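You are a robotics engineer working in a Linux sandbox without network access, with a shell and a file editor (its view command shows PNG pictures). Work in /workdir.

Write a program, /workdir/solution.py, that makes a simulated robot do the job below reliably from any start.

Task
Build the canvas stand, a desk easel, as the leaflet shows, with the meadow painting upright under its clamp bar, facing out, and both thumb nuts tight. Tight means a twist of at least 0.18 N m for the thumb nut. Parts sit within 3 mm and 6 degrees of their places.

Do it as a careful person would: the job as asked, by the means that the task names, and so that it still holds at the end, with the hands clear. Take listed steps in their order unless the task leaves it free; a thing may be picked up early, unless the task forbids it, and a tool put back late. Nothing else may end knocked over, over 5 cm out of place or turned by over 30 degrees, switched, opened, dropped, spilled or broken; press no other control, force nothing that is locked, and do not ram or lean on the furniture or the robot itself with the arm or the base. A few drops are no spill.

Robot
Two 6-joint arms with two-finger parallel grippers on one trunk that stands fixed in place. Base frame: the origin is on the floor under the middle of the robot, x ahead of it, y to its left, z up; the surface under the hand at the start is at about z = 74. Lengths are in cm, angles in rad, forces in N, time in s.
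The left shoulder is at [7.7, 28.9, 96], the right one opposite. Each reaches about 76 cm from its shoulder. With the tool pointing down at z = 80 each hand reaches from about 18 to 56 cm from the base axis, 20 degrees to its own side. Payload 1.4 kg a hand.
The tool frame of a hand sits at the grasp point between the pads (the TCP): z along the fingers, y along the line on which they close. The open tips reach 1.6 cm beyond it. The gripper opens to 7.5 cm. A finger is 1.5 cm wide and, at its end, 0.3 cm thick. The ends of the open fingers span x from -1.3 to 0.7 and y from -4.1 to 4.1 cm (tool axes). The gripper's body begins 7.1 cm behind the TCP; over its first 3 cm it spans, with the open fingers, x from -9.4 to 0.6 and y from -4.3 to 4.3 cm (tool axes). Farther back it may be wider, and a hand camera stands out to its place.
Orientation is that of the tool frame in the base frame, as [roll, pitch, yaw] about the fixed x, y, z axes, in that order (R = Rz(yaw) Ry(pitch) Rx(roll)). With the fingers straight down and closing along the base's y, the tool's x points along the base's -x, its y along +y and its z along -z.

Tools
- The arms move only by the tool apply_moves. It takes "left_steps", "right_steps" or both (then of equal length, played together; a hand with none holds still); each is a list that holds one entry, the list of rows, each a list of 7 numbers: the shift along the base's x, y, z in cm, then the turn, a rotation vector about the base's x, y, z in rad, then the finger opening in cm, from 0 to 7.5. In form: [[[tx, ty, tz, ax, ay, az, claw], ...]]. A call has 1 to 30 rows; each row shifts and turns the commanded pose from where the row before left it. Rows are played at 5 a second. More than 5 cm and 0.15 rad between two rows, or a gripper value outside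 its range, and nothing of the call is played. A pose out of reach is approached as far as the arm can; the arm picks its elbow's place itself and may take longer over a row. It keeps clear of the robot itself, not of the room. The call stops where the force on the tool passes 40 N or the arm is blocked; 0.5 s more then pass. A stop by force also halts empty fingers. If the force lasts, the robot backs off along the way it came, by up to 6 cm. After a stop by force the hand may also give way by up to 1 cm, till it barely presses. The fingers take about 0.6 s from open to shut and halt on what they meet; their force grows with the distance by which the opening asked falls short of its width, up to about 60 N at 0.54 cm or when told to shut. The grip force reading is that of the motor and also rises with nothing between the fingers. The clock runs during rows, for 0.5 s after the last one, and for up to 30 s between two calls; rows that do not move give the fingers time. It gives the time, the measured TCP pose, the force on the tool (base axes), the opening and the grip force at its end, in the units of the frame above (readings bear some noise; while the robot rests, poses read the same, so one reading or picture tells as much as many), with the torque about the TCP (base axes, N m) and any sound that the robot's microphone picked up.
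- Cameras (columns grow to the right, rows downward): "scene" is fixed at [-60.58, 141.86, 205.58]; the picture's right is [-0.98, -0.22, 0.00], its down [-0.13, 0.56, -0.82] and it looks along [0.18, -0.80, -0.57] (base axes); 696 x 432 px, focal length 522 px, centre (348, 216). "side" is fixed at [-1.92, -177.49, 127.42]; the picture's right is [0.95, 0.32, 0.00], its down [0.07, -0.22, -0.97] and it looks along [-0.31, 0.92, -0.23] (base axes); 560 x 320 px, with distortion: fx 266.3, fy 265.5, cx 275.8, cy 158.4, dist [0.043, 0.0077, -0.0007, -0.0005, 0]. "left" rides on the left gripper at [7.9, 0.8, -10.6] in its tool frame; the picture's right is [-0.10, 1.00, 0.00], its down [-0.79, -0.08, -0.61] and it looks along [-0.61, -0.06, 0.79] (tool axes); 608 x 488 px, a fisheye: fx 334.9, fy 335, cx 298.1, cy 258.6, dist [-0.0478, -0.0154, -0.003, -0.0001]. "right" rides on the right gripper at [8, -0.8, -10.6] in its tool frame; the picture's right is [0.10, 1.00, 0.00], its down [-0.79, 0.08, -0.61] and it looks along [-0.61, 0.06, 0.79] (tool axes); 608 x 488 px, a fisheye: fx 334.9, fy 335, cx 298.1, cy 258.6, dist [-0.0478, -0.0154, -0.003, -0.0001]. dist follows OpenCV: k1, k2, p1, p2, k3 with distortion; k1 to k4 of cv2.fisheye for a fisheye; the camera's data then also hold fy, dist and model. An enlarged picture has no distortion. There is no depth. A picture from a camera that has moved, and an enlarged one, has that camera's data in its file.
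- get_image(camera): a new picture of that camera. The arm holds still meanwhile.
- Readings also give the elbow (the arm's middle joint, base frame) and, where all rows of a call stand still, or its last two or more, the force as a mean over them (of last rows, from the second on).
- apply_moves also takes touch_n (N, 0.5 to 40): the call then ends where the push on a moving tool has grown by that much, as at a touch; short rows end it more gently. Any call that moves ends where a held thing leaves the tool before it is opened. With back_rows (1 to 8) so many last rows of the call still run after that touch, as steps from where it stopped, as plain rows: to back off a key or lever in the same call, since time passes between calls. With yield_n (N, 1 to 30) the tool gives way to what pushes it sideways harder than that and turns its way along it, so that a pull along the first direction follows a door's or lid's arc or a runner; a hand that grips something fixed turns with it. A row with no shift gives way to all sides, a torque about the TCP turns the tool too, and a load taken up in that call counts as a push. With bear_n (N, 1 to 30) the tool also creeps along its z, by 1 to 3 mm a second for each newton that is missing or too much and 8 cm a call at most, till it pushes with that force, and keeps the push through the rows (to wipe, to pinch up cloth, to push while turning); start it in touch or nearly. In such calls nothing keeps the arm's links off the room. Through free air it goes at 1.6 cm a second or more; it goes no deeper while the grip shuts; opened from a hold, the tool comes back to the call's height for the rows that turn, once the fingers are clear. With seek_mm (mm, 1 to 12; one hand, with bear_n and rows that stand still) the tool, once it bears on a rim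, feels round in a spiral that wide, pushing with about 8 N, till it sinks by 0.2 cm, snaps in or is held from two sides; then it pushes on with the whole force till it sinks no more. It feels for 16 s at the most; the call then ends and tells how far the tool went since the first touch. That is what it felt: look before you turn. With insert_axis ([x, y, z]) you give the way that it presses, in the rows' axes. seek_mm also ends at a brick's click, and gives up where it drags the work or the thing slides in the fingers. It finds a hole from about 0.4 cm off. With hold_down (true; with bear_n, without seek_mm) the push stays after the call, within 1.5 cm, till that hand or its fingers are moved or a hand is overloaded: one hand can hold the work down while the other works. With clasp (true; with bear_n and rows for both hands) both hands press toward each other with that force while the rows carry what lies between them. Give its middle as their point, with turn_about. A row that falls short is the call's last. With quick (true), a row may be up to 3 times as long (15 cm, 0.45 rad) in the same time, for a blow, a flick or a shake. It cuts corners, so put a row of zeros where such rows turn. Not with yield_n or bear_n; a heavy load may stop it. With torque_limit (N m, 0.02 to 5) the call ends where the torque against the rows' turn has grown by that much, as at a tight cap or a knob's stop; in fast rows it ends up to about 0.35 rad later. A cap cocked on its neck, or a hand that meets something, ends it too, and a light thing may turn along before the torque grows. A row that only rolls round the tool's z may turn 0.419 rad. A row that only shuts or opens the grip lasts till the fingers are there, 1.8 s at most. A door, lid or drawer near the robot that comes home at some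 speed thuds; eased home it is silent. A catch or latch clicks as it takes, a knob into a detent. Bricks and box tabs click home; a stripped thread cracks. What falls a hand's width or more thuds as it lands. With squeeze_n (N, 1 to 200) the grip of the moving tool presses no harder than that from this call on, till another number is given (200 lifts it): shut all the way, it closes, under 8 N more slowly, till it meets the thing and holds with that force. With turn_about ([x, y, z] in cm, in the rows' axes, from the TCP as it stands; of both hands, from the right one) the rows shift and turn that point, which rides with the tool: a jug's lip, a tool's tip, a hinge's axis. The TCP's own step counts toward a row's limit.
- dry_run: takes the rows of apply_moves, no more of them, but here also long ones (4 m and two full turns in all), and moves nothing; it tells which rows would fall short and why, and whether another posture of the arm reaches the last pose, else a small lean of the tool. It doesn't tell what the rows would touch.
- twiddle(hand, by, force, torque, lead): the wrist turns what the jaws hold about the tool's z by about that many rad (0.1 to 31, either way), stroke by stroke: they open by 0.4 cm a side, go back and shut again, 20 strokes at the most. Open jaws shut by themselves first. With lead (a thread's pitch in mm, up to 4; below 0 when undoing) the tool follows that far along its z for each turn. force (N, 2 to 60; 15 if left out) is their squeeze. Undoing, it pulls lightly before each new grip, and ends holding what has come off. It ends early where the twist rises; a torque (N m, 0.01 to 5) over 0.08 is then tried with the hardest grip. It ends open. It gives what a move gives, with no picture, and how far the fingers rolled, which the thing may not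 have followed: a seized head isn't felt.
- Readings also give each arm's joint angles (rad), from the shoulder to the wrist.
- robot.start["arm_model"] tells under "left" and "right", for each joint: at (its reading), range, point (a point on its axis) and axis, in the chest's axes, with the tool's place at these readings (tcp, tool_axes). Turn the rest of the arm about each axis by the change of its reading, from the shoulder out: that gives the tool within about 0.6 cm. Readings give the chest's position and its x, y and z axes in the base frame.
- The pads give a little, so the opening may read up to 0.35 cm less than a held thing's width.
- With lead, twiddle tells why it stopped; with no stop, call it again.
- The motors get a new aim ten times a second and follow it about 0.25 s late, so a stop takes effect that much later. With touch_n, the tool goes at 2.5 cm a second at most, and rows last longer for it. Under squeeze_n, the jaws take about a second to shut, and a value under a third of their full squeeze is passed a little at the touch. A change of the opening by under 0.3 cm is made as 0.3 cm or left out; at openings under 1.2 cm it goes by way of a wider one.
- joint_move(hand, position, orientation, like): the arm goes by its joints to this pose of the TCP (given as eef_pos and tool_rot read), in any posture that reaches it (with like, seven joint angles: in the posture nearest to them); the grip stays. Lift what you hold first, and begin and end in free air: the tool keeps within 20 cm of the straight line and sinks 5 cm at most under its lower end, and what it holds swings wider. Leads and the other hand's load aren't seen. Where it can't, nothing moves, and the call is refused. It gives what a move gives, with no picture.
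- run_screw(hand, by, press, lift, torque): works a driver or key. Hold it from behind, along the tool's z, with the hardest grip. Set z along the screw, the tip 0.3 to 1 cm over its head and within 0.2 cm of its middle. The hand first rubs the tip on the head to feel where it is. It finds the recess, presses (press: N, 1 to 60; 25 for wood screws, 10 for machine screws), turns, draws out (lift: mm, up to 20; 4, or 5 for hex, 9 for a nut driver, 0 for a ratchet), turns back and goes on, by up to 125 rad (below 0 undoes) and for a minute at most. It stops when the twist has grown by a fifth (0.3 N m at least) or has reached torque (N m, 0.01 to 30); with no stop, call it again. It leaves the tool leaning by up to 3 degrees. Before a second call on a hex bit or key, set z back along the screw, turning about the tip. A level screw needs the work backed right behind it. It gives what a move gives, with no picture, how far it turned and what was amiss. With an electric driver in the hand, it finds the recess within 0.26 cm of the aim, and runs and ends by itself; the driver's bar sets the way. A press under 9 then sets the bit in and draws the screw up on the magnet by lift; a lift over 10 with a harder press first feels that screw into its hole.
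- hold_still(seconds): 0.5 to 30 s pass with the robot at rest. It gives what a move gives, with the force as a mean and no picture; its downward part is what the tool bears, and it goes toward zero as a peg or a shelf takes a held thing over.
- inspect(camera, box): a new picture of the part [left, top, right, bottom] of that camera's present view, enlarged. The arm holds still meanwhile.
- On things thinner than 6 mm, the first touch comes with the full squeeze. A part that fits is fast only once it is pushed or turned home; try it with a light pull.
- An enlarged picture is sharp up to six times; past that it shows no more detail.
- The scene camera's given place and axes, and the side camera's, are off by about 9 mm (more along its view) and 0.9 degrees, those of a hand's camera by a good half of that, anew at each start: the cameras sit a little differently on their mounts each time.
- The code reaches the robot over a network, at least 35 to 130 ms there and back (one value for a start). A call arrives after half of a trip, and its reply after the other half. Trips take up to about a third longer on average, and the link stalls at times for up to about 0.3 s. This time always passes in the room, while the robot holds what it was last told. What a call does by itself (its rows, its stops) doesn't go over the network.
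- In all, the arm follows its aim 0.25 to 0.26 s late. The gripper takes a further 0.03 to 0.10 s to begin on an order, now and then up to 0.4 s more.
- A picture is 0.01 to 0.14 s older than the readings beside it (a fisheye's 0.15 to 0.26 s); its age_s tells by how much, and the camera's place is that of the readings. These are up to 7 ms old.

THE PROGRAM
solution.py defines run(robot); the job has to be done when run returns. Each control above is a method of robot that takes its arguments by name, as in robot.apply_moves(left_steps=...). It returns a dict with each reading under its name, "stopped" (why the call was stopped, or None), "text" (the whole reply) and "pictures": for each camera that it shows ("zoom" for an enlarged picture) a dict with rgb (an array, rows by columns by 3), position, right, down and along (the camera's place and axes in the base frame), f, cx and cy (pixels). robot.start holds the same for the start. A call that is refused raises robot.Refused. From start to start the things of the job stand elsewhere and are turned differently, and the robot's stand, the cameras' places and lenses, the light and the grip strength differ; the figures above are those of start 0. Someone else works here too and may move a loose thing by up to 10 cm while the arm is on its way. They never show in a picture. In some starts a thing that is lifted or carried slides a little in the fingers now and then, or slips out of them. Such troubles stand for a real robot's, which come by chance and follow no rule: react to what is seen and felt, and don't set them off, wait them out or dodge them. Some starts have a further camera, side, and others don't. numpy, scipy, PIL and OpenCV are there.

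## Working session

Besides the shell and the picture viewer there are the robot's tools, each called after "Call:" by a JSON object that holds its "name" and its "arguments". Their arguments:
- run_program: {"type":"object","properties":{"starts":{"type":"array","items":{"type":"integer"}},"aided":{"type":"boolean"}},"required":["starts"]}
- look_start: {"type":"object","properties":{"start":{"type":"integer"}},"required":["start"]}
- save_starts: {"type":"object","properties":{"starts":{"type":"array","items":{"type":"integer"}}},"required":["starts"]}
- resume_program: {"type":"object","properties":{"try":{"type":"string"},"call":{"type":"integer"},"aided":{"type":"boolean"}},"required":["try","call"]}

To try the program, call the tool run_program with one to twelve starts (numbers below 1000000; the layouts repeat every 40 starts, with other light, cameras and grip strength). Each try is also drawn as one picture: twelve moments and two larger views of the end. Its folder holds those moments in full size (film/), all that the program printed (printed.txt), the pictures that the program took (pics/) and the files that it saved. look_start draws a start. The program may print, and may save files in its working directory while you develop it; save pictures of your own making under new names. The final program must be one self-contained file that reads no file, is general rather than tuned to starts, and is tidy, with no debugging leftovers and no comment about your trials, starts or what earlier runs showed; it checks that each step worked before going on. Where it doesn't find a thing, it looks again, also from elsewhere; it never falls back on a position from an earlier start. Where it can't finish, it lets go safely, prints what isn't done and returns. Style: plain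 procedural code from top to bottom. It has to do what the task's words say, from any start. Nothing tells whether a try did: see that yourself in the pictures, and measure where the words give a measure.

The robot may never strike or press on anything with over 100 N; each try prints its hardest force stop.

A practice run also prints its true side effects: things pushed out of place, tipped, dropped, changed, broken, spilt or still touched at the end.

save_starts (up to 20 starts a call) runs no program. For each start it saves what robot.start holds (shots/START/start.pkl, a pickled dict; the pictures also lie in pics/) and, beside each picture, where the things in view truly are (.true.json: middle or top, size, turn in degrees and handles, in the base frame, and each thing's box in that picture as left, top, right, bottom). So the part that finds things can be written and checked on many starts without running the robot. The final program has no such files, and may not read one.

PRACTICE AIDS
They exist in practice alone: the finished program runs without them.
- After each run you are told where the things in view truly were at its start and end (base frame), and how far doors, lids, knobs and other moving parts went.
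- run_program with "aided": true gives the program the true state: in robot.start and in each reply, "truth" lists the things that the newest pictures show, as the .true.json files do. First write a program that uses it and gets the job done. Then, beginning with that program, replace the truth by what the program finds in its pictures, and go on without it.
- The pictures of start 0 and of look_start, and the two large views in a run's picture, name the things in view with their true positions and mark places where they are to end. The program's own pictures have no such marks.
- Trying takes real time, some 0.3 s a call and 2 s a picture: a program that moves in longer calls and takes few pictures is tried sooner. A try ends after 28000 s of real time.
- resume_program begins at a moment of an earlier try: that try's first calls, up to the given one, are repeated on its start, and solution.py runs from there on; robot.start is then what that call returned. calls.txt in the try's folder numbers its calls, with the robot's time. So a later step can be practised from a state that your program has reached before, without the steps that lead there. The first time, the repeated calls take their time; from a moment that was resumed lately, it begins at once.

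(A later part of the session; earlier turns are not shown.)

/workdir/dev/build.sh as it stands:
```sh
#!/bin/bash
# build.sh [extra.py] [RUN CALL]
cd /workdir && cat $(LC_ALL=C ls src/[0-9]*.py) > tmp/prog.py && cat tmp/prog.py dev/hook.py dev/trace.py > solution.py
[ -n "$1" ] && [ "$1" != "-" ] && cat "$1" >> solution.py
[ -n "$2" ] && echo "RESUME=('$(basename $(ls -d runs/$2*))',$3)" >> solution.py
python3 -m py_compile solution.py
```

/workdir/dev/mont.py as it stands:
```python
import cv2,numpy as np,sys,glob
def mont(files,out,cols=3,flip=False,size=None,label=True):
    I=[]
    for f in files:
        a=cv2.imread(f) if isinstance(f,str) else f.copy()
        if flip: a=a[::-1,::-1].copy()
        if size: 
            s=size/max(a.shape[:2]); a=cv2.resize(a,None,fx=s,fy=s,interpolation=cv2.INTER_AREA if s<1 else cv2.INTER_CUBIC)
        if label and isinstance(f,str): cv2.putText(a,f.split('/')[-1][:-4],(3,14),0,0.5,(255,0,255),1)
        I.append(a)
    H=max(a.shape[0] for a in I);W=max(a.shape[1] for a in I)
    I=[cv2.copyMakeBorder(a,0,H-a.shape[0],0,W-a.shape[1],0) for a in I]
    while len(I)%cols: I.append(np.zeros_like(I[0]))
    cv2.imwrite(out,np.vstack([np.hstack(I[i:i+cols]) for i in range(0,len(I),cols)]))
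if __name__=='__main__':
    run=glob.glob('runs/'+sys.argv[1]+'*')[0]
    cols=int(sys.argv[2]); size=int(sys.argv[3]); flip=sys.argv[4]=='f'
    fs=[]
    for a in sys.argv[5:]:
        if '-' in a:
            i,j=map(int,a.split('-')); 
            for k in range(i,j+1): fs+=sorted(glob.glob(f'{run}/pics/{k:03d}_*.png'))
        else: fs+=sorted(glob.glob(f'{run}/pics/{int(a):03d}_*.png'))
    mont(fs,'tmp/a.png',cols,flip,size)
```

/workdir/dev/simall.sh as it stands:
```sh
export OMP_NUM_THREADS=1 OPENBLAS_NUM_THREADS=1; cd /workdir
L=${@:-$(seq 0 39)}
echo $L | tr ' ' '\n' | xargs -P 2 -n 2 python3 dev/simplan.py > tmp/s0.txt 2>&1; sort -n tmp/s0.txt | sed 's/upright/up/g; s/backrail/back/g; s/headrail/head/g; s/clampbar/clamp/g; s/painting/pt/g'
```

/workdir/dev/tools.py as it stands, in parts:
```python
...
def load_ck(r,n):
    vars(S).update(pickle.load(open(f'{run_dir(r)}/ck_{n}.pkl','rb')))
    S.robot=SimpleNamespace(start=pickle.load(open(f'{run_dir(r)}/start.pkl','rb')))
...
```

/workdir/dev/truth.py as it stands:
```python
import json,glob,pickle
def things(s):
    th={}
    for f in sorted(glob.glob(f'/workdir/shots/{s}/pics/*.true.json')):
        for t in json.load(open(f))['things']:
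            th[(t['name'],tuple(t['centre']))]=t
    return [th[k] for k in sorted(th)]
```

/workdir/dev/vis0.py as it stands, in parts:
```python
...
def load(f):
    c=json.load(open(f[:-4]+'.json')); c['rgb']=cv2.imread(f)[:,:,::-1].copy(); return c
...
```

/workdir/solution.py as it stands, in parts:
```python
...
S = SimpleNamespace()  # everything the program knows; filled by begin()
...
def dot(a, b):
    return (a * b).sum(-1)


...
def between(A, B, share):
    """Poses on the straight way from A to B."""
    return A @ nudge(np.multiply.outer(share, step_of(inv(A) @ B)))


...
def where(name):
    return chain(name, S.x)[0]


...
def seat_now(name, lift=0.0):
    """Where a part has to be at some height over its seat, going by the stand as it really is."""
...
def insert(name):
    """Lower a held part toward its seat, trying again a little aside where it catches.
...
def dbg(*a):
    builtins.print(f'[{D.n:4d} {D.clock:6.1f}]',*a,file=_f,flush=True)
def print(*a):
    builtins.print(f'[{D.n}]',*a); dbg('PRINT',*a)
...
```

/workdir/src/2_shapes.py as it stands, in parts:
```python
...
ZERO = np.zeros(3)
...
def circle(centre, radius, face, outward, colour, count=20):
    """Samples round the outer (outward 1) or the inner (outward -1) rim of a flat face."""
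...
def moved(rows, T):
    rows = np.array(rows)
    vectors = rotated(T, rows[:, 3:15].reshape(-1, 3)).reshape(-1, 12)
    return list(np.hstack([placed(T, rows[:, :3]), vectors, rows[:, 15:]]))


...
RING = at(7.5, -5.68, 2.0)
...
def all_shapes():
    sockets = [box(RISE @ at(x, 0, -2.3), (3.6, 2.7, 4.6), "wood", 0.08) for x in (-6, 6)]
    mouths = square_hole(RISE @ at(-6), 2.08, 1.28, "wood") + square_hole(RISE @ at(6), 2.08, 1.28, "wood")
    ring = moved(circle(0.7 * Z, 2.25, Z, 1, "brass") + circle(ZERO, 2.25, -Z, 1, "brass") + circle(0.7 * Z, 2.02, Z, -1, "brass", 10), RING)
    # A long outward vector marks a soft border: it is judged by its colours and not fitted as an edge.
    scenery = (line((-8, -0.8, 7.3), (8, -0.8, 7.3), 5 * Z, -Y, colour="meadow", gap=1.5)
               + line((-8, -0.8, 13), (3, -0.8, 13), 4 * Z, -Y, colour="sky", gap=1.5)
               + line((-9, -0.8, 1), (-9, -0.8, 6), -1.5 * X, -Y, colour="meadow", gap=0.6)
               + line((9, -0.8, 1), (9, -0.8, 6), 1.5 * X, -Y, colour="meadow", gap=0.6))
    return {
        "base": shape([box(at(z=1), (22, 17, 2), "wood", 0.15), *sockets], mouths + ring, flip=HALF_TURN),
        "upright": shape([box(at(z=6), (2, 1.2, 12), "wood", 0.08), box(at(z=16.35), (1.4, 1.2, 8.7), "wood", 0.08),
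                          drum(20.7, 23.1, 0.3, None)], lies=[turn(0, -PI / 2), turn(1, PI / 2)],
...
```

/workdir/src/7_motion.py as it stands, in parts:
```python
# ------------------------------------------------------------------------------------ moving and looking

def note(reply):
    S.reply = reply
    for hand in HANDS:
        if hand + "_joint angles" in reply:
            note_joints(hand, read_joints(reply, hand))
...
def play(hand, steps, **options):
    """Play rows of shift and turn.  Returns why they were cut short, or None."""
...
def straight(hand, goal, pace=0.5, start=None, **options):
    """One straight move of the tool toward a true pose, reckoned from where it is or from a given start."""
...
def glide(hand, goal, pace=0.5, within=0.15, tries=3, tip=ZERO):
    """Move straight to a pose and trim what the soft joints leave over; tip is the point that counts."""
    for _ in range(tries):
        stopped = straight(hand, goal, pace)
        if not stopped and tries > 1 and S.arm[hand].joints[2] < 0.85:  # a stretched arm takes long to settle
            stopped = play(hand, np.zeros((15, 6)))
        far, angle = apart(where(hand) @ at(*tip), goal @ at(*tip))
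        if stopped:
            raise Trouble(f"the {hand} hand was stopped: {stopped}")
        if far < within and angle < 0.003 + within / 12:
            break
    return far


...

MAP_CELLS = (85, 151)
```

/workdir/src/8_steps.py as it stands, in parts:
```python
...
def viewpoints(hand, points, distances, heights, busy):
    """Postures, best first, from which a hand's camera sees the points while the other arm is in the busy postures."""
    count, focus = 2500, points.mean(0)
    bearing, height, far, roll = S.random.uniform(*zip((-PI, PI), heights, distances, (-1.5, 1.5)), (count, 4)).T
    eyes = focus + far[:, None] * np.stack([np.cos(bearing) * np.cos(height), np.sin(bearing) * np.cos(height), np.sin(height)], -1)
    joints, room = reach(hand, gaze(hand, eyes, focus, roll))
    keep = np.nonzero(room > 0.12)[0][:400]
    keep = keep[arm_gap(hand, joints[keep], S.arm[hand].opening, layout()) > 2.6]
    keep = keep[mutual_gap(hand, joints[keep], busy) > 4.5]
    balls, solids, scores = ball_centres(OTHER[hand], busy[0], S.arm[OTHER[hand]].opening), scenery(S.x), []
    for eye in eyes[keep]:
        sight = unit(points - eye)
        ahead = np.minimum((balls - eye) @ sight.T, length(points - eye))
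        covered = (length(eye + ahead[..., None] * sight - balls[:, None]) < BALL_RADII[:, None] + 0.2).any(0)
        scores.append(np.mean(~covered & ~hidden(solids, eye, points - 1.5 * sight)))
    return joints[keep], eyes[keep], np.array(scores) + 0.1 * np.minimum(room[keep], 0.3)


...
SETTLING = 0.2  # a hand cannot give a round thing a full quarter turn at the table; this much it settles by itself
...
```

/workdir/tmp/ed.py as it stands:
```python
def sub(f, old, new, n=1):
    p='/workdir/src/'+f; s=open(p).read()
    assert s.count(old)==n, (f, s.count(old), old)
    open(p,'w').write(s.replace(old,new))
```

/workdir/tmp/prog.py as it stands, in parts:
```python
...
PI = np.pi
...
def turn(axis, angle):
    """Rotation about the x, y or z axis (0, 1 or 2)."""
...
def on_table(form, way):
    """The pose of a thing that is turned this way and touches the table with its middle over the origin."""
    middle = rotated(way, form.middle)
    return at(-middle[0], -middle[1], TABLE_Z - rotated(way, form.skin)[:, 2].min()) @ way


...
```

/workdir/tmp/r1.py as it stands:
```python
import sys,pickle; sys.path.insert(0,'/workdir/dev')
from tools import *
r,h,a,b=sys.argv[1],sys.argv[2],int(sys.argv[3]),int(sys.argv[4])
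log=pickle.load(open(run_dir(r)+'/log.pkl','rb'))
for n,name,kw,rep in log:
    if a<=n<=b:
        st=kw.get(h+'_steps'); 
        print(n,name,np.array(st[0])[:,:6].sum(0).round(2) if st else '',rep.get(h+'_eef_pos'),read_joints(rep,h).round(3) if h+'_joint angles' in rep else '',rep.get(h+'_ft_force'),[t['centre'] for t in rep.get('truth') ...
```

```bash
cd /workdir; grep -v "discover\|find" runs/040_start115/dbg.txt | cut -c1-150 | grep -v "view\|CHECK" | head -70; python3 tmp/r1.py 040_start115 right 93 130 | cut -c1-220 | grep -v "get_image\|0. 0. 0. 0. 0. 0.\] None"; ls runs/040_start115/ov
```

```text
[  92    0.0] > clear_site 
[  92    0.0] > take right nut 2
[  93  197.7]   claw right 4.40 -> 4.37 0.0
[  95  203.2] absorb right  leaflet=0.43/0.11 nut 2=0.79/0.10 0.5s
[ 101  220.8]   glide right calls 6 err [0.2  0.07 0.51] [-0.17 -0.66  0.21] F [-3.5, -2.6, 0.9]
[ 102  220.8] absorb right  leaflet=0.00/0.20 nut 2=0.69/0.21 0.3s
[ 108  235.3]   glide right calls 6 err [-0.04  0.17 -0.27] [-0.39  0.18 -0.07] F [1.6, 0.3, -0.9]
[ 109  236.9]   claw right 0.00 -> 2.57 25.8
[ 110  239.3]   glide right calls 1 err [ 0.07  0.05 -0.04] [-0.04 -0.17 -0.09] F [-2.9, -1.0, -0.5]
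[ 111  239.3] absorb right  leaflet=0.32/0.00 nut 2=0.83/0.16 0.5s
[ 111  239.3] < take right nut 2  36.2s
[ 111  239.3] > put_down nut 2
[ 112  243.4] STOPPED apply_moves stopped in row 7 (right hand): the held thing left the tool; the commanded pose is now the measured one
[ 113  244.5] < put_down nut 2 TROUBLE the nut 2 left the fingers
[ 113  244.5] < clear_site  TROUBLE the nut 2 left the fingers
[ 113  244.5] PRINT Setback: the nut 2 left the fingers.
[ 113  244.5] > clear_site 
[ 114  245.8]   claw right 7.50 -> 7.49 0.1
[ 116  249.3] absorb right  leaflet=0.38/0.30 painting=0.94/0.25 rest=0.80/0.28 0.3s
[ 117  251.7]   claw right 7.50 -> 7.49 0.2
[ 119  256.5] absorb right  leaflet=0.11/0.29 upright 1=0.85/0.30 upright 2=0.64/0.31 ledge=0.70/0.35 nut 2=0.83/0.30 0.4s
[ 120  259.7]   claw right 7.50 -> 7.49 0.0
[ 122  260.9] absorb right  leaflet=0.30/0.50 nut 2=0.80/0.48 0.3s
[ 122  260.9] > drag nut 2 right
[ 124  270.1]   claw right 2.50 -> 2.52 0.1
[ 126  273.0] absorb right  leaflet=0.00/0.35 nut 2=0.56/0.41 0.3s
[ 127  274.4]   claw right 0.00 -> 0.0 39.1
[ 128  276.8] STOPPED apply_moves stopped in row 9 (right hand): the force on the tool passed its limit at 40 N (the readings are from after the stop)
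[ 128  276.8] < drag nut 2 right TROUBLE the right hand was stopped: stopped in row 9 (right hand): the force on the tool passed its limit at 40 N (th
[ 128  276.8] < clear_site  TROUBLE the right hand was stopped: stopped in row 9 (right hand): the force on the tool passed its limit at 40 N (the rea
[ 128  276.8] PRINT Setback: the right hand was stopped: stopped in row 9 (right hand): the force on the tool passed its limit at 40 N (the readings a
[ 130  287.2] > clear_site 
[ 130  287.2] < clear_site   5.4s
[ 130  287.2] PRINT nut [78.61 -4.53 74.69] True False
93 apply_moves [0. 0. 0. 0. 0. 0.] [34.99, -24.86, 84.54] [ 0.134  0.066  2.325  0.389 -0.003  0.29 ] [-0.1, -0.6, -1.2] [[31.6, -4.5, 74.7], [72.0, -6.1, 74.7]] | []
94 apply_moves [33.73 18.98 -2.56  0.05 -0.61  0.13] [68.51, -5.7, 81.87] [ 0.408  1.166  0.913  0.14  -0.213  0.244] [2.8, 2.0, 0.2] [[31.6, -4.5, 74.7], [72.0, -6.1, 74.7]] | []
96 apply_moves [ 2.32  0.04 -3.42  0.01 -0.02 -0.01] [71.12, -5.62, 79.02] [ 0.394  1.367  0.642  0.183 -0.214  0.248] [-3.4, -1.1, 1.9] [[31.6, -4.5, 74.7], [72.0, -6.1, 74.7]] | []
97 apply_moves [0. 0. 0. 0. 0. 0.] [71.12, -5.63, 79.0] [ 0.394  1.367  0.642  0.183 -0.214  0.248] [-2.2, -1.7, 0.8] [[31.6, -4.5, 74.7], [72.0, -6.1, 74.7]] | []
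98 apply_moves [-0.28 -0.1  -0.52 -0.01  0.01  0.  ] [70.54, -5.86, 77.68] [ 0.394  1.368  0.675  0.175 -0.214  0.246] [6.5, 3.0, -2.1] [[31.6, -4.5, 74.7], [72.0, -6.1, 74.7]] | []
99 apply_moves [0. 0. 0. 0. 0. 0.] [70.54, -5.87, 77.7] [ 0.394  1.368  0.675  0.175 -0.214  0.248] [6.2, 2.9, -2.1] [[31.6, -4.5, 74.7], [72.0, -6.1, 74.7]] | []
100 apply_moves [ 0.3   0.14  0.77  0.   -0.02  0.  ] [71.08, -5.66, 79.1] [ 0.394  1.353  0.672  0.164 -0.214  0.246] [-5.6, -2.9, 1.8] [[31.6, -4.5, 74.7], [72.0, -6.1, 74.7]] | []
101 apply_moves [0. 0. 0. 0. 0. 0.] [71.09, -5.65, 79.1] [ 0.394  1.353  0.672  0.164 -0.214  0.246] [-3.5, -2.6, 0.9] [[31.6, -4.5, 74.7], [72.0, -6.1, 74.7]] | []
103 apply_moves [ 0.15  0.03 -1.33 -0.01  0.01  0.09] [71.05, -5.63, 77.8] [ 0.382  1.377  0.668  0.143 -0.15   0.183] [0.4, 0.8, 1.9] [[31.6, -4.5, 74.7], [72.0, -6.1, 74.7]] | []
104 apply_moves [0. 0. 0. 0. 0. 0.] [71.04, -5.64, 77.76] [ 0.382  1.377  0.67   0.143 -0.15   0.183] [0.7, 0.4, 0.5] [[31.6, -4.5, 74.7], [72.0, -6.1, 74.7]] | []
105 apply_moves [ 0.16  0.   -0.02  0.   -0.    0.01] [71.36, -5.58, 77.75] [ 0.379  1.398  0.63   0.155 -0.131  0.178] [2.4, -0.1, -0.6] [[31.6, -4.5, 74.7], [72.0, -6.1, 74.7]] | []
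106 apply_moves [0. 0. 0. 0. 0. 0.] [71.35, -5.59, 77.72] [ 0.377  1.398  0.63   0.155 -0.131  0.178] [0.8, 0.5, 0.6] [[31.6, -4.5, 74.7], [72.0, -6.1, 74.7]] | []
107 apply_moves [-0.16 -0.1  -0.02 -0.01  0.   -0.  ] [71.19, -5.55, 77.46] [ 0.379  1.4    0.637  0.155 -0.132  0.178] [1.7, 1.1, 0.0] [[31.6, -4.5, 74.7], [72.0, -6.1, 74.7]] | []
108 apply_moves [0. 0. 0. 0. 0. 0.] [71.19, -5.55, 77.49] [ 0.379  1.398  0.637  0.155 -0.132  0.178] [1.6, 0.3, -0.9] [[31.6, -4.5, 74.7], [72.0, -6.1, 74.7]] | []
109 apply_moves [0. 0. 0. 0. 0. 0.] [71.07, -5.64, 77.33] [ 0.379  1.395  0.644  0.159 -0.132  0.178] [5.0, 1.6, -0.7] [[31.6, -4.5, 74.7], [71.9, -6.2, 74.7]] | []
110 apply_moves [-0.   -0.02  4.5  -0.   -0.   -0.  ] [71.1, -5.64, 81.77] [ 0.379  1.319  0.621  0.255 -0.132  0.176] [-2.9, -1.0, -0.5] [[31.6, -4.5, 74.7], [71.8, -6.3, 79.0]] | []
112 apply_moves [-20.9  -48.22   3.61  -0.23   0.15  -0.01] [76.3, -9.48, 95.11] [ 0.33   1.196  0.593  0.086 -0.277  0.281] [-3.1, -0.7, -0.3] [] | []
113 hold_still  [76.31, -9.49, 95.12] [ 0.33   1.196  0.592  0.086 -0.277  0.281] [-3.4, -0.3, -1.1] [] | []
114 apply_moves [0. 0. 0. 0. 0. 0.] [76.3, -9.45, 95.12] [ 0.332  1.196  0.592  0.087 -0.277  0.281] [0.6, 0.1, -0.9] [] | []
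115 apply_moves [-21.32  -1.08   8.04   0.15   0.6    0.03] [55.27, -10.61, 103.14] [ 0.358  0.527  1.082  0.824 -0.085  0.574] [4.2, 1.4, 1.7] [] | []
117 apply_moves [0. 0. 0. 0. 0. 0.] [55.26, -10.61, 103.13] [ 0.358  0.527  1.082  0.824 -0.085  0.574] [3.4, 0.7, 1.5] [] | []
118 apply_moves [ 15.98   5.73 -19.7   -0.84  -0.62   1.48] [70.98, -4.9, 83.68] [ 0.374  1.26   0.675  0.344  0.222 -1.171] [-2.5, -1.4, 0.6] [] | []
120 apply_moves [0. 0. 0. 0. 0. 0.] [70.97, -4.9, 83.65] [ 0.374  1.26   0.675  0.344  0.222 -1.171] [-0.5, -0.9, 1.1] [] | []
121 apply_moves [-1.19  1.68 -0.08 -0.18 -0.11 -0.09] [69.65, -3.11, 83.01] [ 0.469  1.241  0.77   0.262 -0.04  -1.215] [5.3, 3.1, -1.8] [] | []
123 apply_moves  [69.64, -3.13, 83.02] [ 0.469  1.239  0.771  0.262 -0.04  -1.215] [4.8, 1.2, -0.6] [] | []
124 apply_moves [0. 0. 0. 0. 0. 0.] [69.73, -3.12, 83.3] [ 0.469  1.234  0.778  0.251 -0.045 -1.218] [-2.7, -1.2, 0.0] [] | []
125 apply_moves [ 5.62 -1.79 -1.26 -0.28 -0.31  0.13] [75.3, -4.92, 82.02] [ 0.435  1.463  0.585  0.023 -0.12  -1.63 ] [-1.8, -1.2, -0.8] [] | []
127 apply_moves [0. 0. 0. 0. 0. 0.] [75.32, -4.95, 81.98] [ 0.433  1.463  0.585  0.021 -0.12  -1.635] [1.8, 1.0, -0.5] [] | []
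128 apply_moves [ 0.36  0.09 -3.4   0.01 -0.02 -0.01] [75.1, -5.04, 78.63] [ 0.435  1.557  0.508  0.028 -0.127 -1.634] [-1.9, -1.1, -0.9] [] | []
129 apply_moves [-1.75 -0.42  1.25  0.    0.    0.  ] [73.47, -5.38, 80.16] [ 0.44   1.37   0.846 -0.134 -0.129 -1.634] [6.4, 1.6, -2.3] [] | []
130 apply_moves [-1.45 -0.35  1.02  0.    0.    0.  ] [72.01, -5.65, 81.24] [ 0.447  1.264  1.023 -0.204 -0.131 -1.634] [4.9, 2.6, -1.9] [] | []
0095.jpg
0102.jpg
0111.jpg
0116.jpg
0119.jpg
0122.jpg
0126.jpg
```

```bash
cd /workdir; cat > tmp/e1.py <<'EOF'
import sys; sys.path.insert(0,'tmp')
from ed import sub
sub('7_motion.py','''    for _ in range(tries):
        stopped = straight(hand, goal, pace)
        if not stopped and tries > 1 and S.arm[hand].joints[2] < 0.85:  # a stretched arm takes long to settle
            stopped = play(hand, np.zeros((15, 6)))
''','''    for attempt in range(tries):
        share = 0.6 if attempt and S.arm[hand].joints[2] < 0.85 else 1  # a stretched arm sticks and then overshoots
        stopped = straight(hand, between(where(hand), goal, share), pace)
''')
sub('7_motion.py','''

MAP_CELLS = (85, 151)

''','''
''')
sub('7_motion.py','''moving and looking

def note''','''moving and looking

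MAP_CELLS = (85, 151)  # the map of the table top, in cells of 1 cm


def note''')
EOF
python3 tmp/e1.py
cat > dev/final.sh <<'EOF'
#!/bin/bash
cd /workdir && cat $(LC_ALL=C ls src/[0-9]*.py) | grep -v '^ *dbg(' > solution.py && python3 -m py_compile solution.py && wc -l solution.py
EOF
bash dev/final.sh; grep -n "dbg\|open(\|pickle\|truth" solution.py; python3 -m pyflakes solution.py 2>&1 | head; awk 'length>140' solution.py | wc -l; python3 - <<'EOF'
import ast,re
src=open('/workdir/solution.py').read(); t=ast.parse(src)
names=[n.name for n in t.body if isinstance(n,ast.FunctionDef)]+[x.id for n in t.body if isinstance(n,ast.Assign) for tt in n.targets for x in ast.walk(tt) if isinstance(x,ast.Name)]
print([n for n in names if len(re.findall(r'\b'+n+r'\b',src))<2])
print([n for n in set(names) if names.count(n)>1])
print(re.findall(r'\n{4,}',src), [m.start() for m in re.finditer(r'[^\n]\n\n?# -----',src)])
EOF
rm -rf runs/038*/pics runs/039*/pics runs/040*/pics; du -sh .
```

```text
2530 solution.py
python3.13: No module named pyflakes
2
['run']
[]
[] [48170, 55883]
3.9G	.
```

```bash
cd /workdir; awk 'length>140 {print FILENAME": "FNR": "$0}' src/*.py; for f in src/*.py; do python3 - "$f" <<'EOF'
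import sys
s=open(sys.argv[1]).read().rstrip('\n')+'\n'+('' if '9_main' in sys.argv[1] else '\n\n'); open(sys.argv[1],'w').write(s)
EOF
done; cat > tmp/e1.py <<'EOF'
import sys; sys.path.insert(0,'tmp')
from ed import sub
sub('2_shapes.py','''    ring = moved(circle(0.7 * Z, 2.25, Z, 1, "brass") + circle(ZERO, 2.25, -Z, 1, "brass") + circle(0.7 * Z, 2.02, Z, -1, "brass", 10), RING)''',
'''    ring = moved(circle(0.7 * Z, 2.25, Z, 1, "brass") + circle(ZERO, 2.25, -Z, 1, "brass")
                 + circle(0.7 * Z, 2.02, Z, -1, "brass", 10), RING)''')
sub('8_steps.py','''    bearing, height, far, roll''','''    bearing, height, far, roll''')
EOF
python3 tmp/e1.py; bash dev/final.sh; awk 'length>140 {print FNR": "$0}' solution.py
```

```text
src/2_shapes.py: 147:     ring = moved(circle(0.7 * Z, 2.25, Z, 1, "brass") + circle(ZERO, 2.25, -Z, 1, "brass") + circle(0.7 * Z, 2.02, Z, -1, "brass", 10), RING)
src/8_steps.py: 243:         lies = np.array([on_table(form, way) for way in turn(0, np.array([0, 0, SETTLING, PI / 2, PI / 2 + SETTLING]))])[np.arange(count) % 5]
2539 solution.py
1743:         lies = np.array([on_table(form, way) for way in turn(0, np.array([0, 0, SETTLING, PI / 2, PI / 2 + SETTLING]))])[np.arange(count) % 5]
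```

```bash
cd /workdir; cat > tmp/e1.py <<'EOF'
import sys; sys.path.insert(0,'tmp')
from ed import sub
sub('8_steps.py','''        lies = np.array([on_table(form, way) for way in turn(0, np.array([0, 0, SETTLING, PI / 2, PI / 2 + SETTLING]))])[np.arange(count) % 5]''',
'''        ways = turn(0, np.array([0, 0, SETTLING, PI / 2, PI / 2 + SETTLING]))
        lies = np.array([on_table(form, way) for way in ways])[np.arange(count) % 5]''')
EOF
python3 tmp/e1.py; bash dev/build.sh; bash dev/simall.sh 35 3 | cut -c1-250; bash dev/final.sh; rm -rf src_041; cp -r src src_041
```

```text
3 edge 24 site [ 39.5 -20. ] 113 R:back> R:base> R:base> L:up1^ R:up2^ R:ledge^ R:back^ R:pt~2 R:nut1> 32s []
35 edge 27 site [41. 10.] 67 R:nut2:drag[-2.-5.]t61> L:up2> L:back> R:base> L:base> L:up1^ L:ledge^ R:pt^ R:nut2> 42s []
2540 solution.py
```

Call:
{"name": "run_program", "arguments": {"starts": [160,163,166,169,172,175,178,181,184,187]}}

```text
start 160: the program ran to its end; ended at 1497 s after 793 calls; force stops 0; side effects: none; picture: runs/041_start160/film.png
truly, at the start (base frame, cm): easel base middle [54.0, -8.5, 77.2], turned -92.0 degrees; easel upright middle [38.0, 9.1, 74.6], turned -107.0 degrees; easel upright middle [36.2, 18.5, 74.6], turned -86.0 degrees; easel ledge middle [37.1, 25.5, 75.0], turned -5.0 degrees; back rail middle [31.3, -21.7, 74.9], turned -67.0 degrees; clamp bar middle [28.9, -45.2, 75.0], turned -11.0 degrees; head rail middle [42.2, -34.9, 74.6], turned -15.0 degrees; poppy meadow painting middle [56.7, -31.8, 81.3], turned -100.0 degrees; small brush cup middle [44.5, 45.2, 76.1], turned 178.0 degrees; thumb nut middle [32.8, -1.1, 74.7], turned -120.0 degrees; thumb nut middle [21.7, -22.9, 74.7], turned -69.0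 degrees; canvas rest middle [56.7, -31.8, 75.4], turned -100.0 degrees
truly, at the end (base frame, cm): easel base middle [40.5, -13.7, 77.2], turned 113.0 degrees; easel upright middle [38.8, -20.9, 88.0], turned -67.0 degrees; easel upright middle [34.1, -10.0, 88.0], turned -67.0 degrees; easel ledge middle [39.0, -14.4, 81.5], turned 113.0 degrees; back rail middle [36.1, -15.6, 89.3], turned -67.0 degrees; clamp bar middle [36.2, -15.6, 94.9], turned 113.0 degrees; head rail middle [34.4, -16.4, 97.6], turned 113.0 degrees; poppy meadow painting middle [38.4, -14.5, 88.4], turned 113.0 degrees; small brush cup middle [42.7, -4.6, 78.3], turned 118.0 degrees; thumb nut middle [36.6, -21.9, 98.9], turned 58.0 degrees; thumb nut middle [31.9, -11.0, 98.9], turned 56.0 degrees
Setback: the clamp bar left the fingers.
The nut 1 is tightened to about 0.33 N m.
Setback: the nut 2 left the fingers.
The nut 2 is tightened to about 0.36 N m.
The stand is built.

start 163: the program ran to its end; ended at 1523 s after 831 calls; force stops 0; side effects: none; picture: runs/041_start163/film.png
truly, at the start (base frame, cm): easel base middle [46.3, -13.8, 77.2], turned -89.0 degrees; easel upright middle [42.6, 1.7, 74.6], turned -89.0 degrees; easel upright middle [37.3, 8.5, 74.6], turned -95.0 degrees; easel ledge middle [31.9, 28.8, 75.0], turned 92.0 degrees; back rail middle [41.8, -29.5, 74.9], turned -178.0 degrees; clamp bar middle [46.1, -38.8, 75.0], turned -12.0 degrees; head rail middle [37.4, -51.1, 74.6], turned -36.0 degrees; poppy meadow painting middle [63.0, -33.4, 81.3], turned -121.0 degrees; small brush cup middle [48.3, 20.8, 76.1], turned 24.0 degrees; thumb nut middle [27.5, -24.2, 74.7], turned -127.0 degrees; thumb nut middle [33.6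, -7.3, 74.7], turned 155.0 degrees; canvas rest middle [63.0, -33.4, 75.4], turned -121.0 degrees
truly, at the end (base frame, cm): easel base middle [38.5, -20.5, 77.2], turned 104.0 degrees; easel upright middle [35.6, -27.3, 88.0], turned -76.0 degrees; easel upright middle [32.7, -15.8, 88.0], turned -76.0 degrees; easel ledge middle [36.8, -20.9, 81.5], turned 104.0 degrees; back rail middle [33.8, -21.6, 89.3], turned 104.0 degrees; clamp bar middle [33.9, -21.6, 94.9], turned 104.0 degrees; head rail middle [32.0, -22.0, 97.6], turned 104.0 degrees; poppy meadow painting middle [36.2, -21.0, 88.4], turned 104.0 degrees; small brush cup middle [42.2, -11.9, 78.3], turned -105.0 degrees; thumb nut middle [30.5, -16.3, 98.9], turned -62.0 degrees; thumb nut middle [33.3, -27.9, 98.9], turned -37.0 degrees
The nut 1 is tightened to about 0.30 N m.
The nut 2 is tightened to about 0.31 N m.
The stand is built.

start 166: the program ran to its end; ended at 1714 s after 899 calls; force stops 0; side effects: none; picture: runs/041_start166/film.png
truly, at the start (base frame, cm): easel base middle [53.6, 3.8, 77.2], turned -109.0 degrees; easel upright middle [50.4, 21.7, 74.6], turned -88.0 degrees; easel upright middle [45.4, 29.0, 74.6], turned -94.0 degrees; easel ledge middle [59.0, 40.7, 75.0], turned 11.0 degrees; back rail middle [37.0, -2.3, 74.9], turned 77.0 degrees; clamp bar middle [76.7, -14.3, 75.0], turned 81.0 degrees; head rail middle [50.9, -30.0, 74.6], turned -86.0 degrees; poppy meadow painting middle [58.2, -23.1, 81.3], turned -80.0 degrees; small brush cup middle [34.5, 52.9, 76.1], turned -111.0 degrees; thumb nut middle [40.8, -21.2, 74.7], turned 49.0 degrees; thumb nut middle [41.5, 34.9, 74.7], turned -176.0 degrees; canvas rest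 middle [58.2, -23.1, 75.4], turned -80.0 degrees
truly, at the end (base frame, cm): easel base middle [42.7, 19.7, 77.2], turned 82.0 degrees; easel upright middle [37.5, 14.4, 88.0], turned -98.0 degrees; easel upright middle [39.2, 26.3, 88.0], turned 82.0 degrees; easel ledge middle [41.1, 20.0, 81.5], turned 82.0 degrees; back rail middle [38.0, 20.4, 89.3], turned 82.0 degrees; clamp bar middle [38.1, 20.4, 94.9], turned 82.0 degrees; head rail middle [36.2, 20.7, 97.6], turned 82.0 degrees; poppy meadow painting middle [40.5, 20.1, 88.4], turned 82.0 degrees; small brush cup middle [49.4, 26.4, 78.3], turned 175.0 degrees; thumb nut middle [36.8, 26.6, 98.9], turned 88.0 degrees
Setback: the base is not where it was.
Setback: no free way was found for the left hand.
Setback: no free way was found for the left hand.
Setback: no free way was found for the left hand.
The nut 1 is tightened to about 0.35 N m.
The nut 2 is tightened to about 0.39 N m.
The stand is built.

start 169: the program ran to its end; ended at 1513 s after 868 calls; force stops 0; side effects: none; picture: runs/041_start169/film.png
truly, at the start (base frame, cm): easel base middle [54.9, -4.5, 77.2], turned -179.0 degrees; easel upright middle [51.7, 7.2, 74.6], turned -89.0 degrees; easel upright middle [51.2, 15.5, 74.6], turned -98.0 degrees; easel ledge middle [46.6, 25.0, 75.0], turned 171.0 degrees; back rail middle [37.1, -29.5, 74.9], turned -89.0 degrees; clamp bar middle [56.4, -39.9, 75.0], turned -172.0 degrees; head rail middle [52.9, -26.6, 74.6], turned -129.0 degrees; poppy meadow painting middle [72.1, -36.3, 81.3], turned -99.0 degrees; small brush cup middle [57.9, 34.4, 76.1], turned -39.0 degrees; thumb nut middle [36.7, -10.2, 74.7], turned 36.0 degrees; thumb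 nut middle [37.7, -3.2, 74.7], turned -128.0 degrees
truly, at the end (base frame, cm): easel base middle [49.5, -20.7, 77.2], turned 112.0 degrees; easel upright middle [43.1, -16.9, 88.0], turned -68.0 degrees; easel upright middle [47.6, -27.9, 88.0], turned 112.0 degrees; easel ledge middle [47.9, -21.4, 81.5], turned 112.0 degrees; back rail middle [45.1, -22.6, 89.3], turned 112.0 degrees; clamp bar middle [45.2, -22.5, 94.9], turned 112.0 degrees; head rail middle [43.3, -23.3, 97.6], turned 112.0 degrees; poppy meadow painting middle [47.4, -21.6, 88.4], turned 112.0 degrees; small brush cup middle [51.9, -11.6, 78.3], turned -141.0 degrees; thumb nut middle [40.9, -17.8, 98.9], turned -84.0 degrees; thumb nut middle [45.5, -28.8, 98.9], turned 178.0 degrees
Setback: the ledge left the fingers.
Setback: the ledge left the fingers.
The nut 1 is tightened to about 0.33 N m.
The nut 2 is tightened to about 0.33 N m.
The stand is built.

start 172: the program ran to its end; ended at 1246 s after 684 calls; force stops 0; side effects: none; picture: runs/041_start172/film.png
truly, at the start (base frame, cm): easel base middle [54.6, -7.9, 77.2], turned -173.0 degrees; easel upright middle [40.5, 12.7, 74.6], turned -90.0 degrees; easel upright middle [41.1, 17.0, 74.6], turned -89.0 degrees; easel ledge middle [38.2, 30.6, 75.0], turned -90.0 degrees; back rail middle [31.9, -9.6, 74.9], turned -5.0 degrees; clamp bar middle [39.0, -27.9, 75.0], turned -2.0 degrees; head rail middle [35.3, -40.9, 74.6], turned 134.0 degrees; poppy meadow painting middle [54.2, -34.1, 81.3], turned -72.0 degrees; small brush cup middle [46.9, 27.8, 76.1], turned -28.0 degrees; thumb nut middle [27.9, 5.1, 74.7], turned -154.0 degrees; thumb nut middle [39.1, 6.1, 74.7], turned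 170.0 degrees; canvas rest middle [54.2, -34.1, 75.4], turned -72.0 degrees
truly, at the end (base frame, cm): easel base middle [35.6, -9.1, 77.2], turned 116.0 degrees; easel upright middle [34.2, -16.4, 88.0], turned -64.0 degrees; easel upright middle [29.0, -5.7, 88.0], turned -64.0 degrees; easel ledge middle [34.1, -9.9, 81.5], turned 116.0 degrees; back rail middle [31.3, -11.2, 89.3], turned 116.0 degrees; clamp bar middle [31.4, -11.2, 94.9], turned 116.0 degrees; head rail middle [29.7, -12.0, 97.6], turned 116.0 degrees; poppy meadow painting middle [33.5, -10.1, 88.4], turned 116.0 degrees; small brush cup middle [37.5, 0.1, 78.3], turned -87.0 degrees; thumb nut middle [32.1, -17.4, 98.9], turned 131.0 degrees; thumb nut middle [26.9, -6.8, 98.9], turned 155.0 degrees; canvas rest middle [54.2, -34.1, 75.4], turned -71.0 degrees
The nut 1 is tightened to about 0.32 N m.
The nut 2 is tightened to about 0.33 N m.
The stand is built.

start 175: the program ran to its end; ended at 1706 s after 883 calls; force stops 0; side effects: none; picture: runs/041_start175/film.png
truly, at the start (base frame, cm): easel base middle [69.0, 0.8, 77.2], turned -178.0 degrees; easel upright middle [55.7, 15.1, 74.6], turned -103.0 degrees; easel upright middle [58.9, 21.7, 74.6], turned -88.0 degrees; easel ledge middle [55.5, 41.9, 75.0], turned 132.0 degrees; back rail middle [50.9, -14.0, 74.9], turned 16.0 degrees; clamp bar middle [52.0, -24.0, 75.0], turned 5.0 degrees; head rail middle [51.7, -41.1, 74.6], turned 112.0 degrees; poppy meadow painting middle [66.8, -20.5, 81.3], turned -77.0 degrees; small brush cup middle [49.1, 27.4, 76.1], turned -129.0 degrees; thumb nut middle [47.1, -2.0, 74.7], turned 38.0 degrees; thumb nut middle [47.0, -7.1, 74.7],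 turned -71.0 degrees
truly, at the end (base frame, cm): easel base middle [47.5, -29.8, 77.2], turned 95.0 degrees; easel upright middle [43.5, -36.1, 88.0], turned 95.0 degrees; easel upright middle [42.6, -24.2, 88.0], turned -86.0 degrees; easel ledge middle [45.8, -30.0, 81.5], turned 95.0 degrees; back rail middle [42.7, -30.2, 89.3], turned -85.0 degrees; clamp bar middle [42.8, -30.2, 94.9], turned 95.0 degrees; head rail middle [40.9, -30.3, 97.6], turned 95.0 degrees; poppy meadow painting middle [45.2, -29.8, 88.4], turned 95.0 degrees; small brush cup middle [52.6, -21.9, 78.3], turned 115.0 degrees; thumb nut middle [41.2, -36.3, 98.9], turned -155.0 degrees; thumb nut middle [40.2, -24.4, 98.9], turned -140.0 degrees
The nut 1 is tightened to about 0.37 N m.
The nut 2 is tightened to about 0.33 N m.
The stand is built.

start 178: the program ran to its end; ended at 1853 s after 1059 calls; force stops 0; side effects: none; picture: runs/041_start178/film.png
truly, at the start (base frame, cm): easel base middle [56.7, -10.2, 77.2], turned -172.0 degrees; easel upright middle [41.9, 6.8, 74.6], turned -77.0 degrees; easel upright middle [37.1, 15.6, 74.6], turned -100.0 degrees; easel ledge middle [40.8, 23.6, 75.0], turned 2.0 degrees; back rail middle [34.9, -17.7, 74.9], turned -172.0 degrees; clamp bar middle [39.6, -28.3, 75.0], turned 177.0 degrees; head rail middle [40.4, -46.7, 74.6], turned 146.0 degrees; poppy meadow painting middle [60.4, -33.4, 81.3], turned -63.0 degrees; small brush cup middle [30.4, 31.3, 76.1], turned -100.0 degrees; thumb nut middle [30.1, -7.4, 74.7], turned -146.0 degrees; thumb nut middle [28.3, -25.7, 74.7], turned 167.0 degrees; canvas rest middle [60.4, -33.4, 75.4], turned -63.0 degrees
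truly, at the end (base frame, cm): easel base middle [46.1, 28.4, 77.2], turned 68.0 degrees; easel upright middle [39.7, 24.5, 88.0], turned 68.0 degrees; easel upright middle [44.2, 35.6, 88.0], turned -112.0 degrees; easel ledge middle [44.5, 29.0, 81.5], turned 68.0 degrees; back rail middle [41.7, 30.2, 89.3], turned 68.0 degrees; clamp bar middle [41.7, 30.1, 94.9], turned 68.0 degrees; head rail middle [40.0, 31.0, 97.6], turned 68.0 degrees; poppy meadow painting middle [44.0, 29.3, 88.4], turned 68.0 degrees; small brush cup middle [54.2, 33.2, 78.3], turned 78.0 degrees; thumb nut middle [37.5, 25.4, 98.9], turned -129.0 degrees; thumb nut middle [42.0, 36.5, 98.9], turned -69.0 degrees
Setback: the upright 1 does not go onto its place.
Setback: the left hand cannot reach there.
Setback: the clamp bar is not where it was.
The nut 1 is tightened to about 0.38 N m.
The nut 2 is tightened to about 0.39 N m.
The stand is built.

start 181: the program ran to its end; ended at 1850 s after 1004 calls; force stops 0; side effects: none; picture: runs/041_start181/film.png
truly, at the start (base frame, cm): easel base middle [50.0, 14.1, 77.2], turned 86.0 degrees; easel upright middle [46.6, 28.2, 74.6], turned -90.0 degrees; easel upright middle [43.8, 33.8, 74.6], turned -89.0 degrees; easel ledge middle [50.9, 51.9, 75.0], turned 68.0 degrees; back rail middle [68.4, 7.0, 74.9], turned 49.0 degrees; clamp bar middle [42.2, -13.5, 75.0], turned -5.0 degrees; head rail middle [35.2, -29.1, 74.6], turned 119.0 degrees; poppy meadow painting middle [58.5, -12.6, 81.3], turned -97.0 degrees; small brush cup middle [35.6, 42.1, 76.1], turned 105.0 degrees; thumb nut middle [37.3, 10.5, 74.7], turned 157.0 degrees; thumb nut middle [38.4, -5.7, 74.7], turned -174.0 degrees
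truly, at the end (base frame, cm): easel base middle [40.2, 12.9, 77.2], turned 83.0 degrees; easel upright middle [35.0, 7.5, 88.0], turned -98.0 degrees; easel upright middle [36.5, 19.3, 88.0], turned 82.0 degrees; easel ledge middle [38.5, 13.1, 81.5], turned 83.0 degrees; back rail middle [35.4, 13.5, 89.3], turned -97.0 degrees; clamp bar middle [35.5, 13.4, 94.9], turned 83.0 degrees; head rail middle [33.6, 13.7, 97.6], turned -97.0 degrees; poppy meadow painting middle [37.9, 13.3, 88.4], turned 82.0 degrees; small brush cup middle [46.8, 19.6, 78.3], turned -22.0 degrees; thumb nut middle [34.2, 19.7, 98.9], turned -33.0 degrees; thumb nut middle [32.7, 7.8, 98.9], turned -150.0 degrees
Setback: the nut 2 left the fingers.
Setback: no free way was found for the left hand.
Setback: the painting is not on its place.
The nut 1 is tightened to about 0.33 N m.
The nut 2 is tightened to about 0.34 N m.
The stand is built.

start 184: the program ran to its end; ended at 1570 s after 813 calls; force stops 0; side effects: none; picture: runs/041_start184/film.png
truly, at the start (base frame, cm): easel base middle [44.8, -8.2, 77.2], turned -99.0 degrees; easel upright middle [44.6, 7.2, 74.6], turned -87.0 degrees; easel upright middle [43.7, 16.6, 74.6], turned -91.0 degrees; easel ledge middle [35.3, 29.8, 75.0], turned 130.0 degrees; back rail middle [27.2, -14.8, 74.9], turned 61.0 degrees; clamp bar middle [38.6, -39.6, 75.0], turned -51.0 degrees; head rail middle [65.2, -24.6, 74.6], turned -59.0 degrees; poppy meadow painting middle [54.0, -34.7, 81.3], turned -88.0 degrees; small brush cup middle [49.5, 30.4, 76.1], turned 176.0 degrees; thumb nut middle [28.7, -2.9, 74.7], turned -86.0 degrees; thumb nut middle [67.2, -8.4, 74.7], turned 151.0 degrees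; canvas rest middle [54.0, -34.7, 75.4], turned -88.0 degrees; leaflet middle [72.0, 18.3, 87.3], turned -81.0 degrees
truly, at the end (base frame, cm): easel base middle [44.2, -11.9, 77.2], turned 115.0 degrees; easel upright middle [42.7, -19.2, 88.0], turned -66.0 degrees; easel upright middle [37.7, -8.4, 88.0], turned -66.0 degrees; easel ledge middle [42.7, -12.7, 81.5], turned 115.0 degrees; back rail middle [39.9, -13.9, 89.3], turned 115.0 degrees; clamp bar middle [40.0, -13.9, 94.9], turned 115.0 degrees; head rail middle [38.2, -14.7, 97.6], turned -65.0 degrees; poppy meadow painting middle [42.2, -12.9, 88.4], turned 115.0 degrees; small brush cup middle [46.2, -2.8, 78.3], turned 52.0 degrees; thumb nut middle [40.6, -20.2, 98.9], turned -116.0 degrees; thumb nut middle [35.6, -9.4, 98.9], turned 51.0 degrees; canvas rest middle [53.6, -34.7, 75.4], turned -88.0 degrees
Setback: no free way was found for the right hand.
Setback: the base left the fingers.
Setback: the base left the fingers.
The nut 1 is tightened to about 0.38 N m.
Setback: the nut 2 left the fingers.
The nut 2 is tightened to about 0.34 N m.
The stand is built.

start 187: the program ran to its end; ended at 1524 s after 842 calls; force stops 0; side effects: none; picture: runs/041_start187/film.png
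truly, at the start (base frame, cm): easel base middle [56.1, 12.0, 77.2], turned -90.0 degrees; easel upright middle [56.1, 27.5, 74.6], turned -90.0 degrees; easel upright middle [55.5, 31.7, 74.6], turned -87.0 degrees; easel ledge middle [58.7, 44.9, 75.0], turned 56.0 degrees; back rail middle [46.0, -3.7, 74.9], turned -4.0 degrees; clamp bar middle [47.6, -12.2, 75.0], turned -4.0 degrees; head rail middle [47.2, -33.2, 74.6], turned -49.0 degrees; poppy meadow painting middle [64.1, -13.1, 81.3], turned -66.0 degrees; small brush cup middle [35.1, 21.7, 76.1], turned 157.0 degrees; thumb nut middle [40.3, 46.1, 74.7], turned 87.0 degrees; thumb nut middle [43.6, 12.5, 74.7], turned 0.0 degrees
truly, at the end (base frame, cm): easel base middle [44.5, -27.5, 77.2], turned 85.0 degrees; easel upright middle [39.5, -33.0, 88.0], turned -95.0 degrees; easel upright middle [40.6, -21.1, 88.0], turned -96.0 degrees; easel ledge middle [42.8, -27.3, 81.5], turned 85.0 degrees; back rail middle [39.7, -27.0, 89.3], turned -95.0 degrees; clamp bar middle [39.8, -27.0, 94.9], turned 85.0 degrees; head rail middle [37.9, -26.8, 97.6], turned 84.0 degrees; poppy meadow painting middle [42.2, -27.3, 88.4], turned 85.0 degrees; small brush cup middle [50.9, -20.6, 78.3], turned 172.0 degrees; thumb nut middle [38.3, -20.9, 98.9], turned 101.0 degrees; thumb nut middle [37.2, -32.8, 98.9], turned -69.0 degrees
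The nut 1 is tightened to about 0.34 N m.
The nut 2 is tightened to about 0.38 N m.
The stand is built.
```

```bash
cd /workdir; cat dev/fin.py; cmp solution.py runs/041_start160/solution.py && echo same; ls runs/041_start166/pics | tail -12; ls runs/041_start166/film
cat > tmp/tq.py <<'EOF'
import sys,pickle,re; sys.path.insert(0,'/workdir/dev')
from tools import *
for r in sorted(glob.glob('/workdir/runs/038*')):
    log={n:(name,kw,rep) for n,name,kw,rep in pickle.load(open(r+'/log.pkl','rb'))}
    L=open(r+'/dbg.txt').read().split('\n'); load_ck(r.split('/')[-1],max(log)); ax=seat_now('nut 1')[:3,2]
    a=None; res=[]
    for l in L:
        m=re.match(r'\[ *(\d+) +[\d.]+\] ([<>]) tighten (\w+) (nut \d)',l)
        if m and m[2]=='>': a=int(m[1])
        elif m: res.append((m[4],[round(float(dot(np.array(log[n][2][m[3]+'_wrist_torque']),ax)),2) for n in range(a+1,int(m[1])+1)]))
    print(r[-3:])
    for x in res: print('   ',*x)
EOF
python3 tmp/tq.py | cut -c1-140
```

```text
import sys,pickle,re,glob; sys.path.insert(0,'/workdir/dev')
from tools import *
# true offsets from the seats at the end of aided runs
for r in sorted(glob.glob('/workdir/runs/'+sys.argv[1]+'*')):
    if not os.path.exists(r+'/log.pkl'): continue
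    log=pickle.load(open(r+'/log.pkl','rb')); last={}
    for n,name,kw,rep in log:
        for t in (rep.get('truth') or []):
            if t['name'] in TN and 'centre' in t:
                k=TN[t['name']]; last.setdefault(k,[]); 
        cur={}
        for t in (rep.get('truth') or []):
            if t['name'] in TN and 'centre' in t: cur.setdefault(TN[t['name']],[]).append(t)
        for k,v in cur.items():
            if len(v)==(2 if k in('nut','upright') else 1): last[k]=v
    b=last['base'][0]; B=at(*b['centre'][:2],74)@turn(2,np.radians(b['yaw'])); out=[]
    for nm in SEATS:
        if not last.get(KINDS[nm]): continue
        seat=B@SEATS[nm][0]; c=placed(seat,form_of(nm).middle[None])[0]
        d=min((rotated(inv(seat),np.array(t['centre'])-c) for t in last[KINDS[nm]]),key=length)
        out.append(f'{nm[:5]}({d[0]:.2f},{d[1]:.2f},{d[2]:.2f})')
    print(os.path.basename(r),' '.join(out))
same
936_right.json
936_right.png
937_left.json
937_left.png
947_left.json
947_left.png
950_left.json
950_left.png
953_left.json
953_left.png
956_left.json
956_left.png
00_0s.png
01_47s.png
02_131s.png
03_196s.png
04_283s.png
05_398s.png
06_610s.png
07_841s.png
08_1040s.png
09_1221s.png
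10_1506s.png
11_1714s.png
109
    nut 1 [0.18, 0.28, 0.26, 0.25, 0.19, 0.24, 0.31, 0.4]
    nut 2 [0.24, 0.23, 0.42]
111
    nut 1 [0.21, 0.25, 0.38]
    nut 2 [0.18, 0.22, 0.29, 0.28, 0.41]
113
    nut 1 [0.12, 0.21, 0.29, 0.34]
    nut 2 [0.2, 0.22, 0.31, 0.33]
114
    nut 1 [0.14, 0.24, 0.34, 0.35]
    nut 2 [0.17, 0.28, 0.3, 0.26, 0.2, 0.29]
115
    nut 1 [0.14, 0.26, 0.31, 0.34]
118
    nut 1 [0.13, 0.23, 0.25, 0.28, 0.36]
    nut 2 [0.19, 0.25, 0.32, 0.36]
119
    nut 1 [0.15, 0.24, 0.27, 0.37]
    nut 2 [0.26, 0.26, 0.35]
121
    nut 1 [0.17, 0.21, 0.29, 0.28, 0.35]
    nut 2 [0.23, 0.24, 0.3, 0.35]
123
    nut 1 [0.24, 0.36, 0.29]
    nut 2 [0.23, 0.24, 0.31, 0.32]
138
    nut 1 [0.22, 0.25, 0.26, 0.31, 0.34]
    nut 2 [0.21, 0.28, 0.27, 0.37]
```

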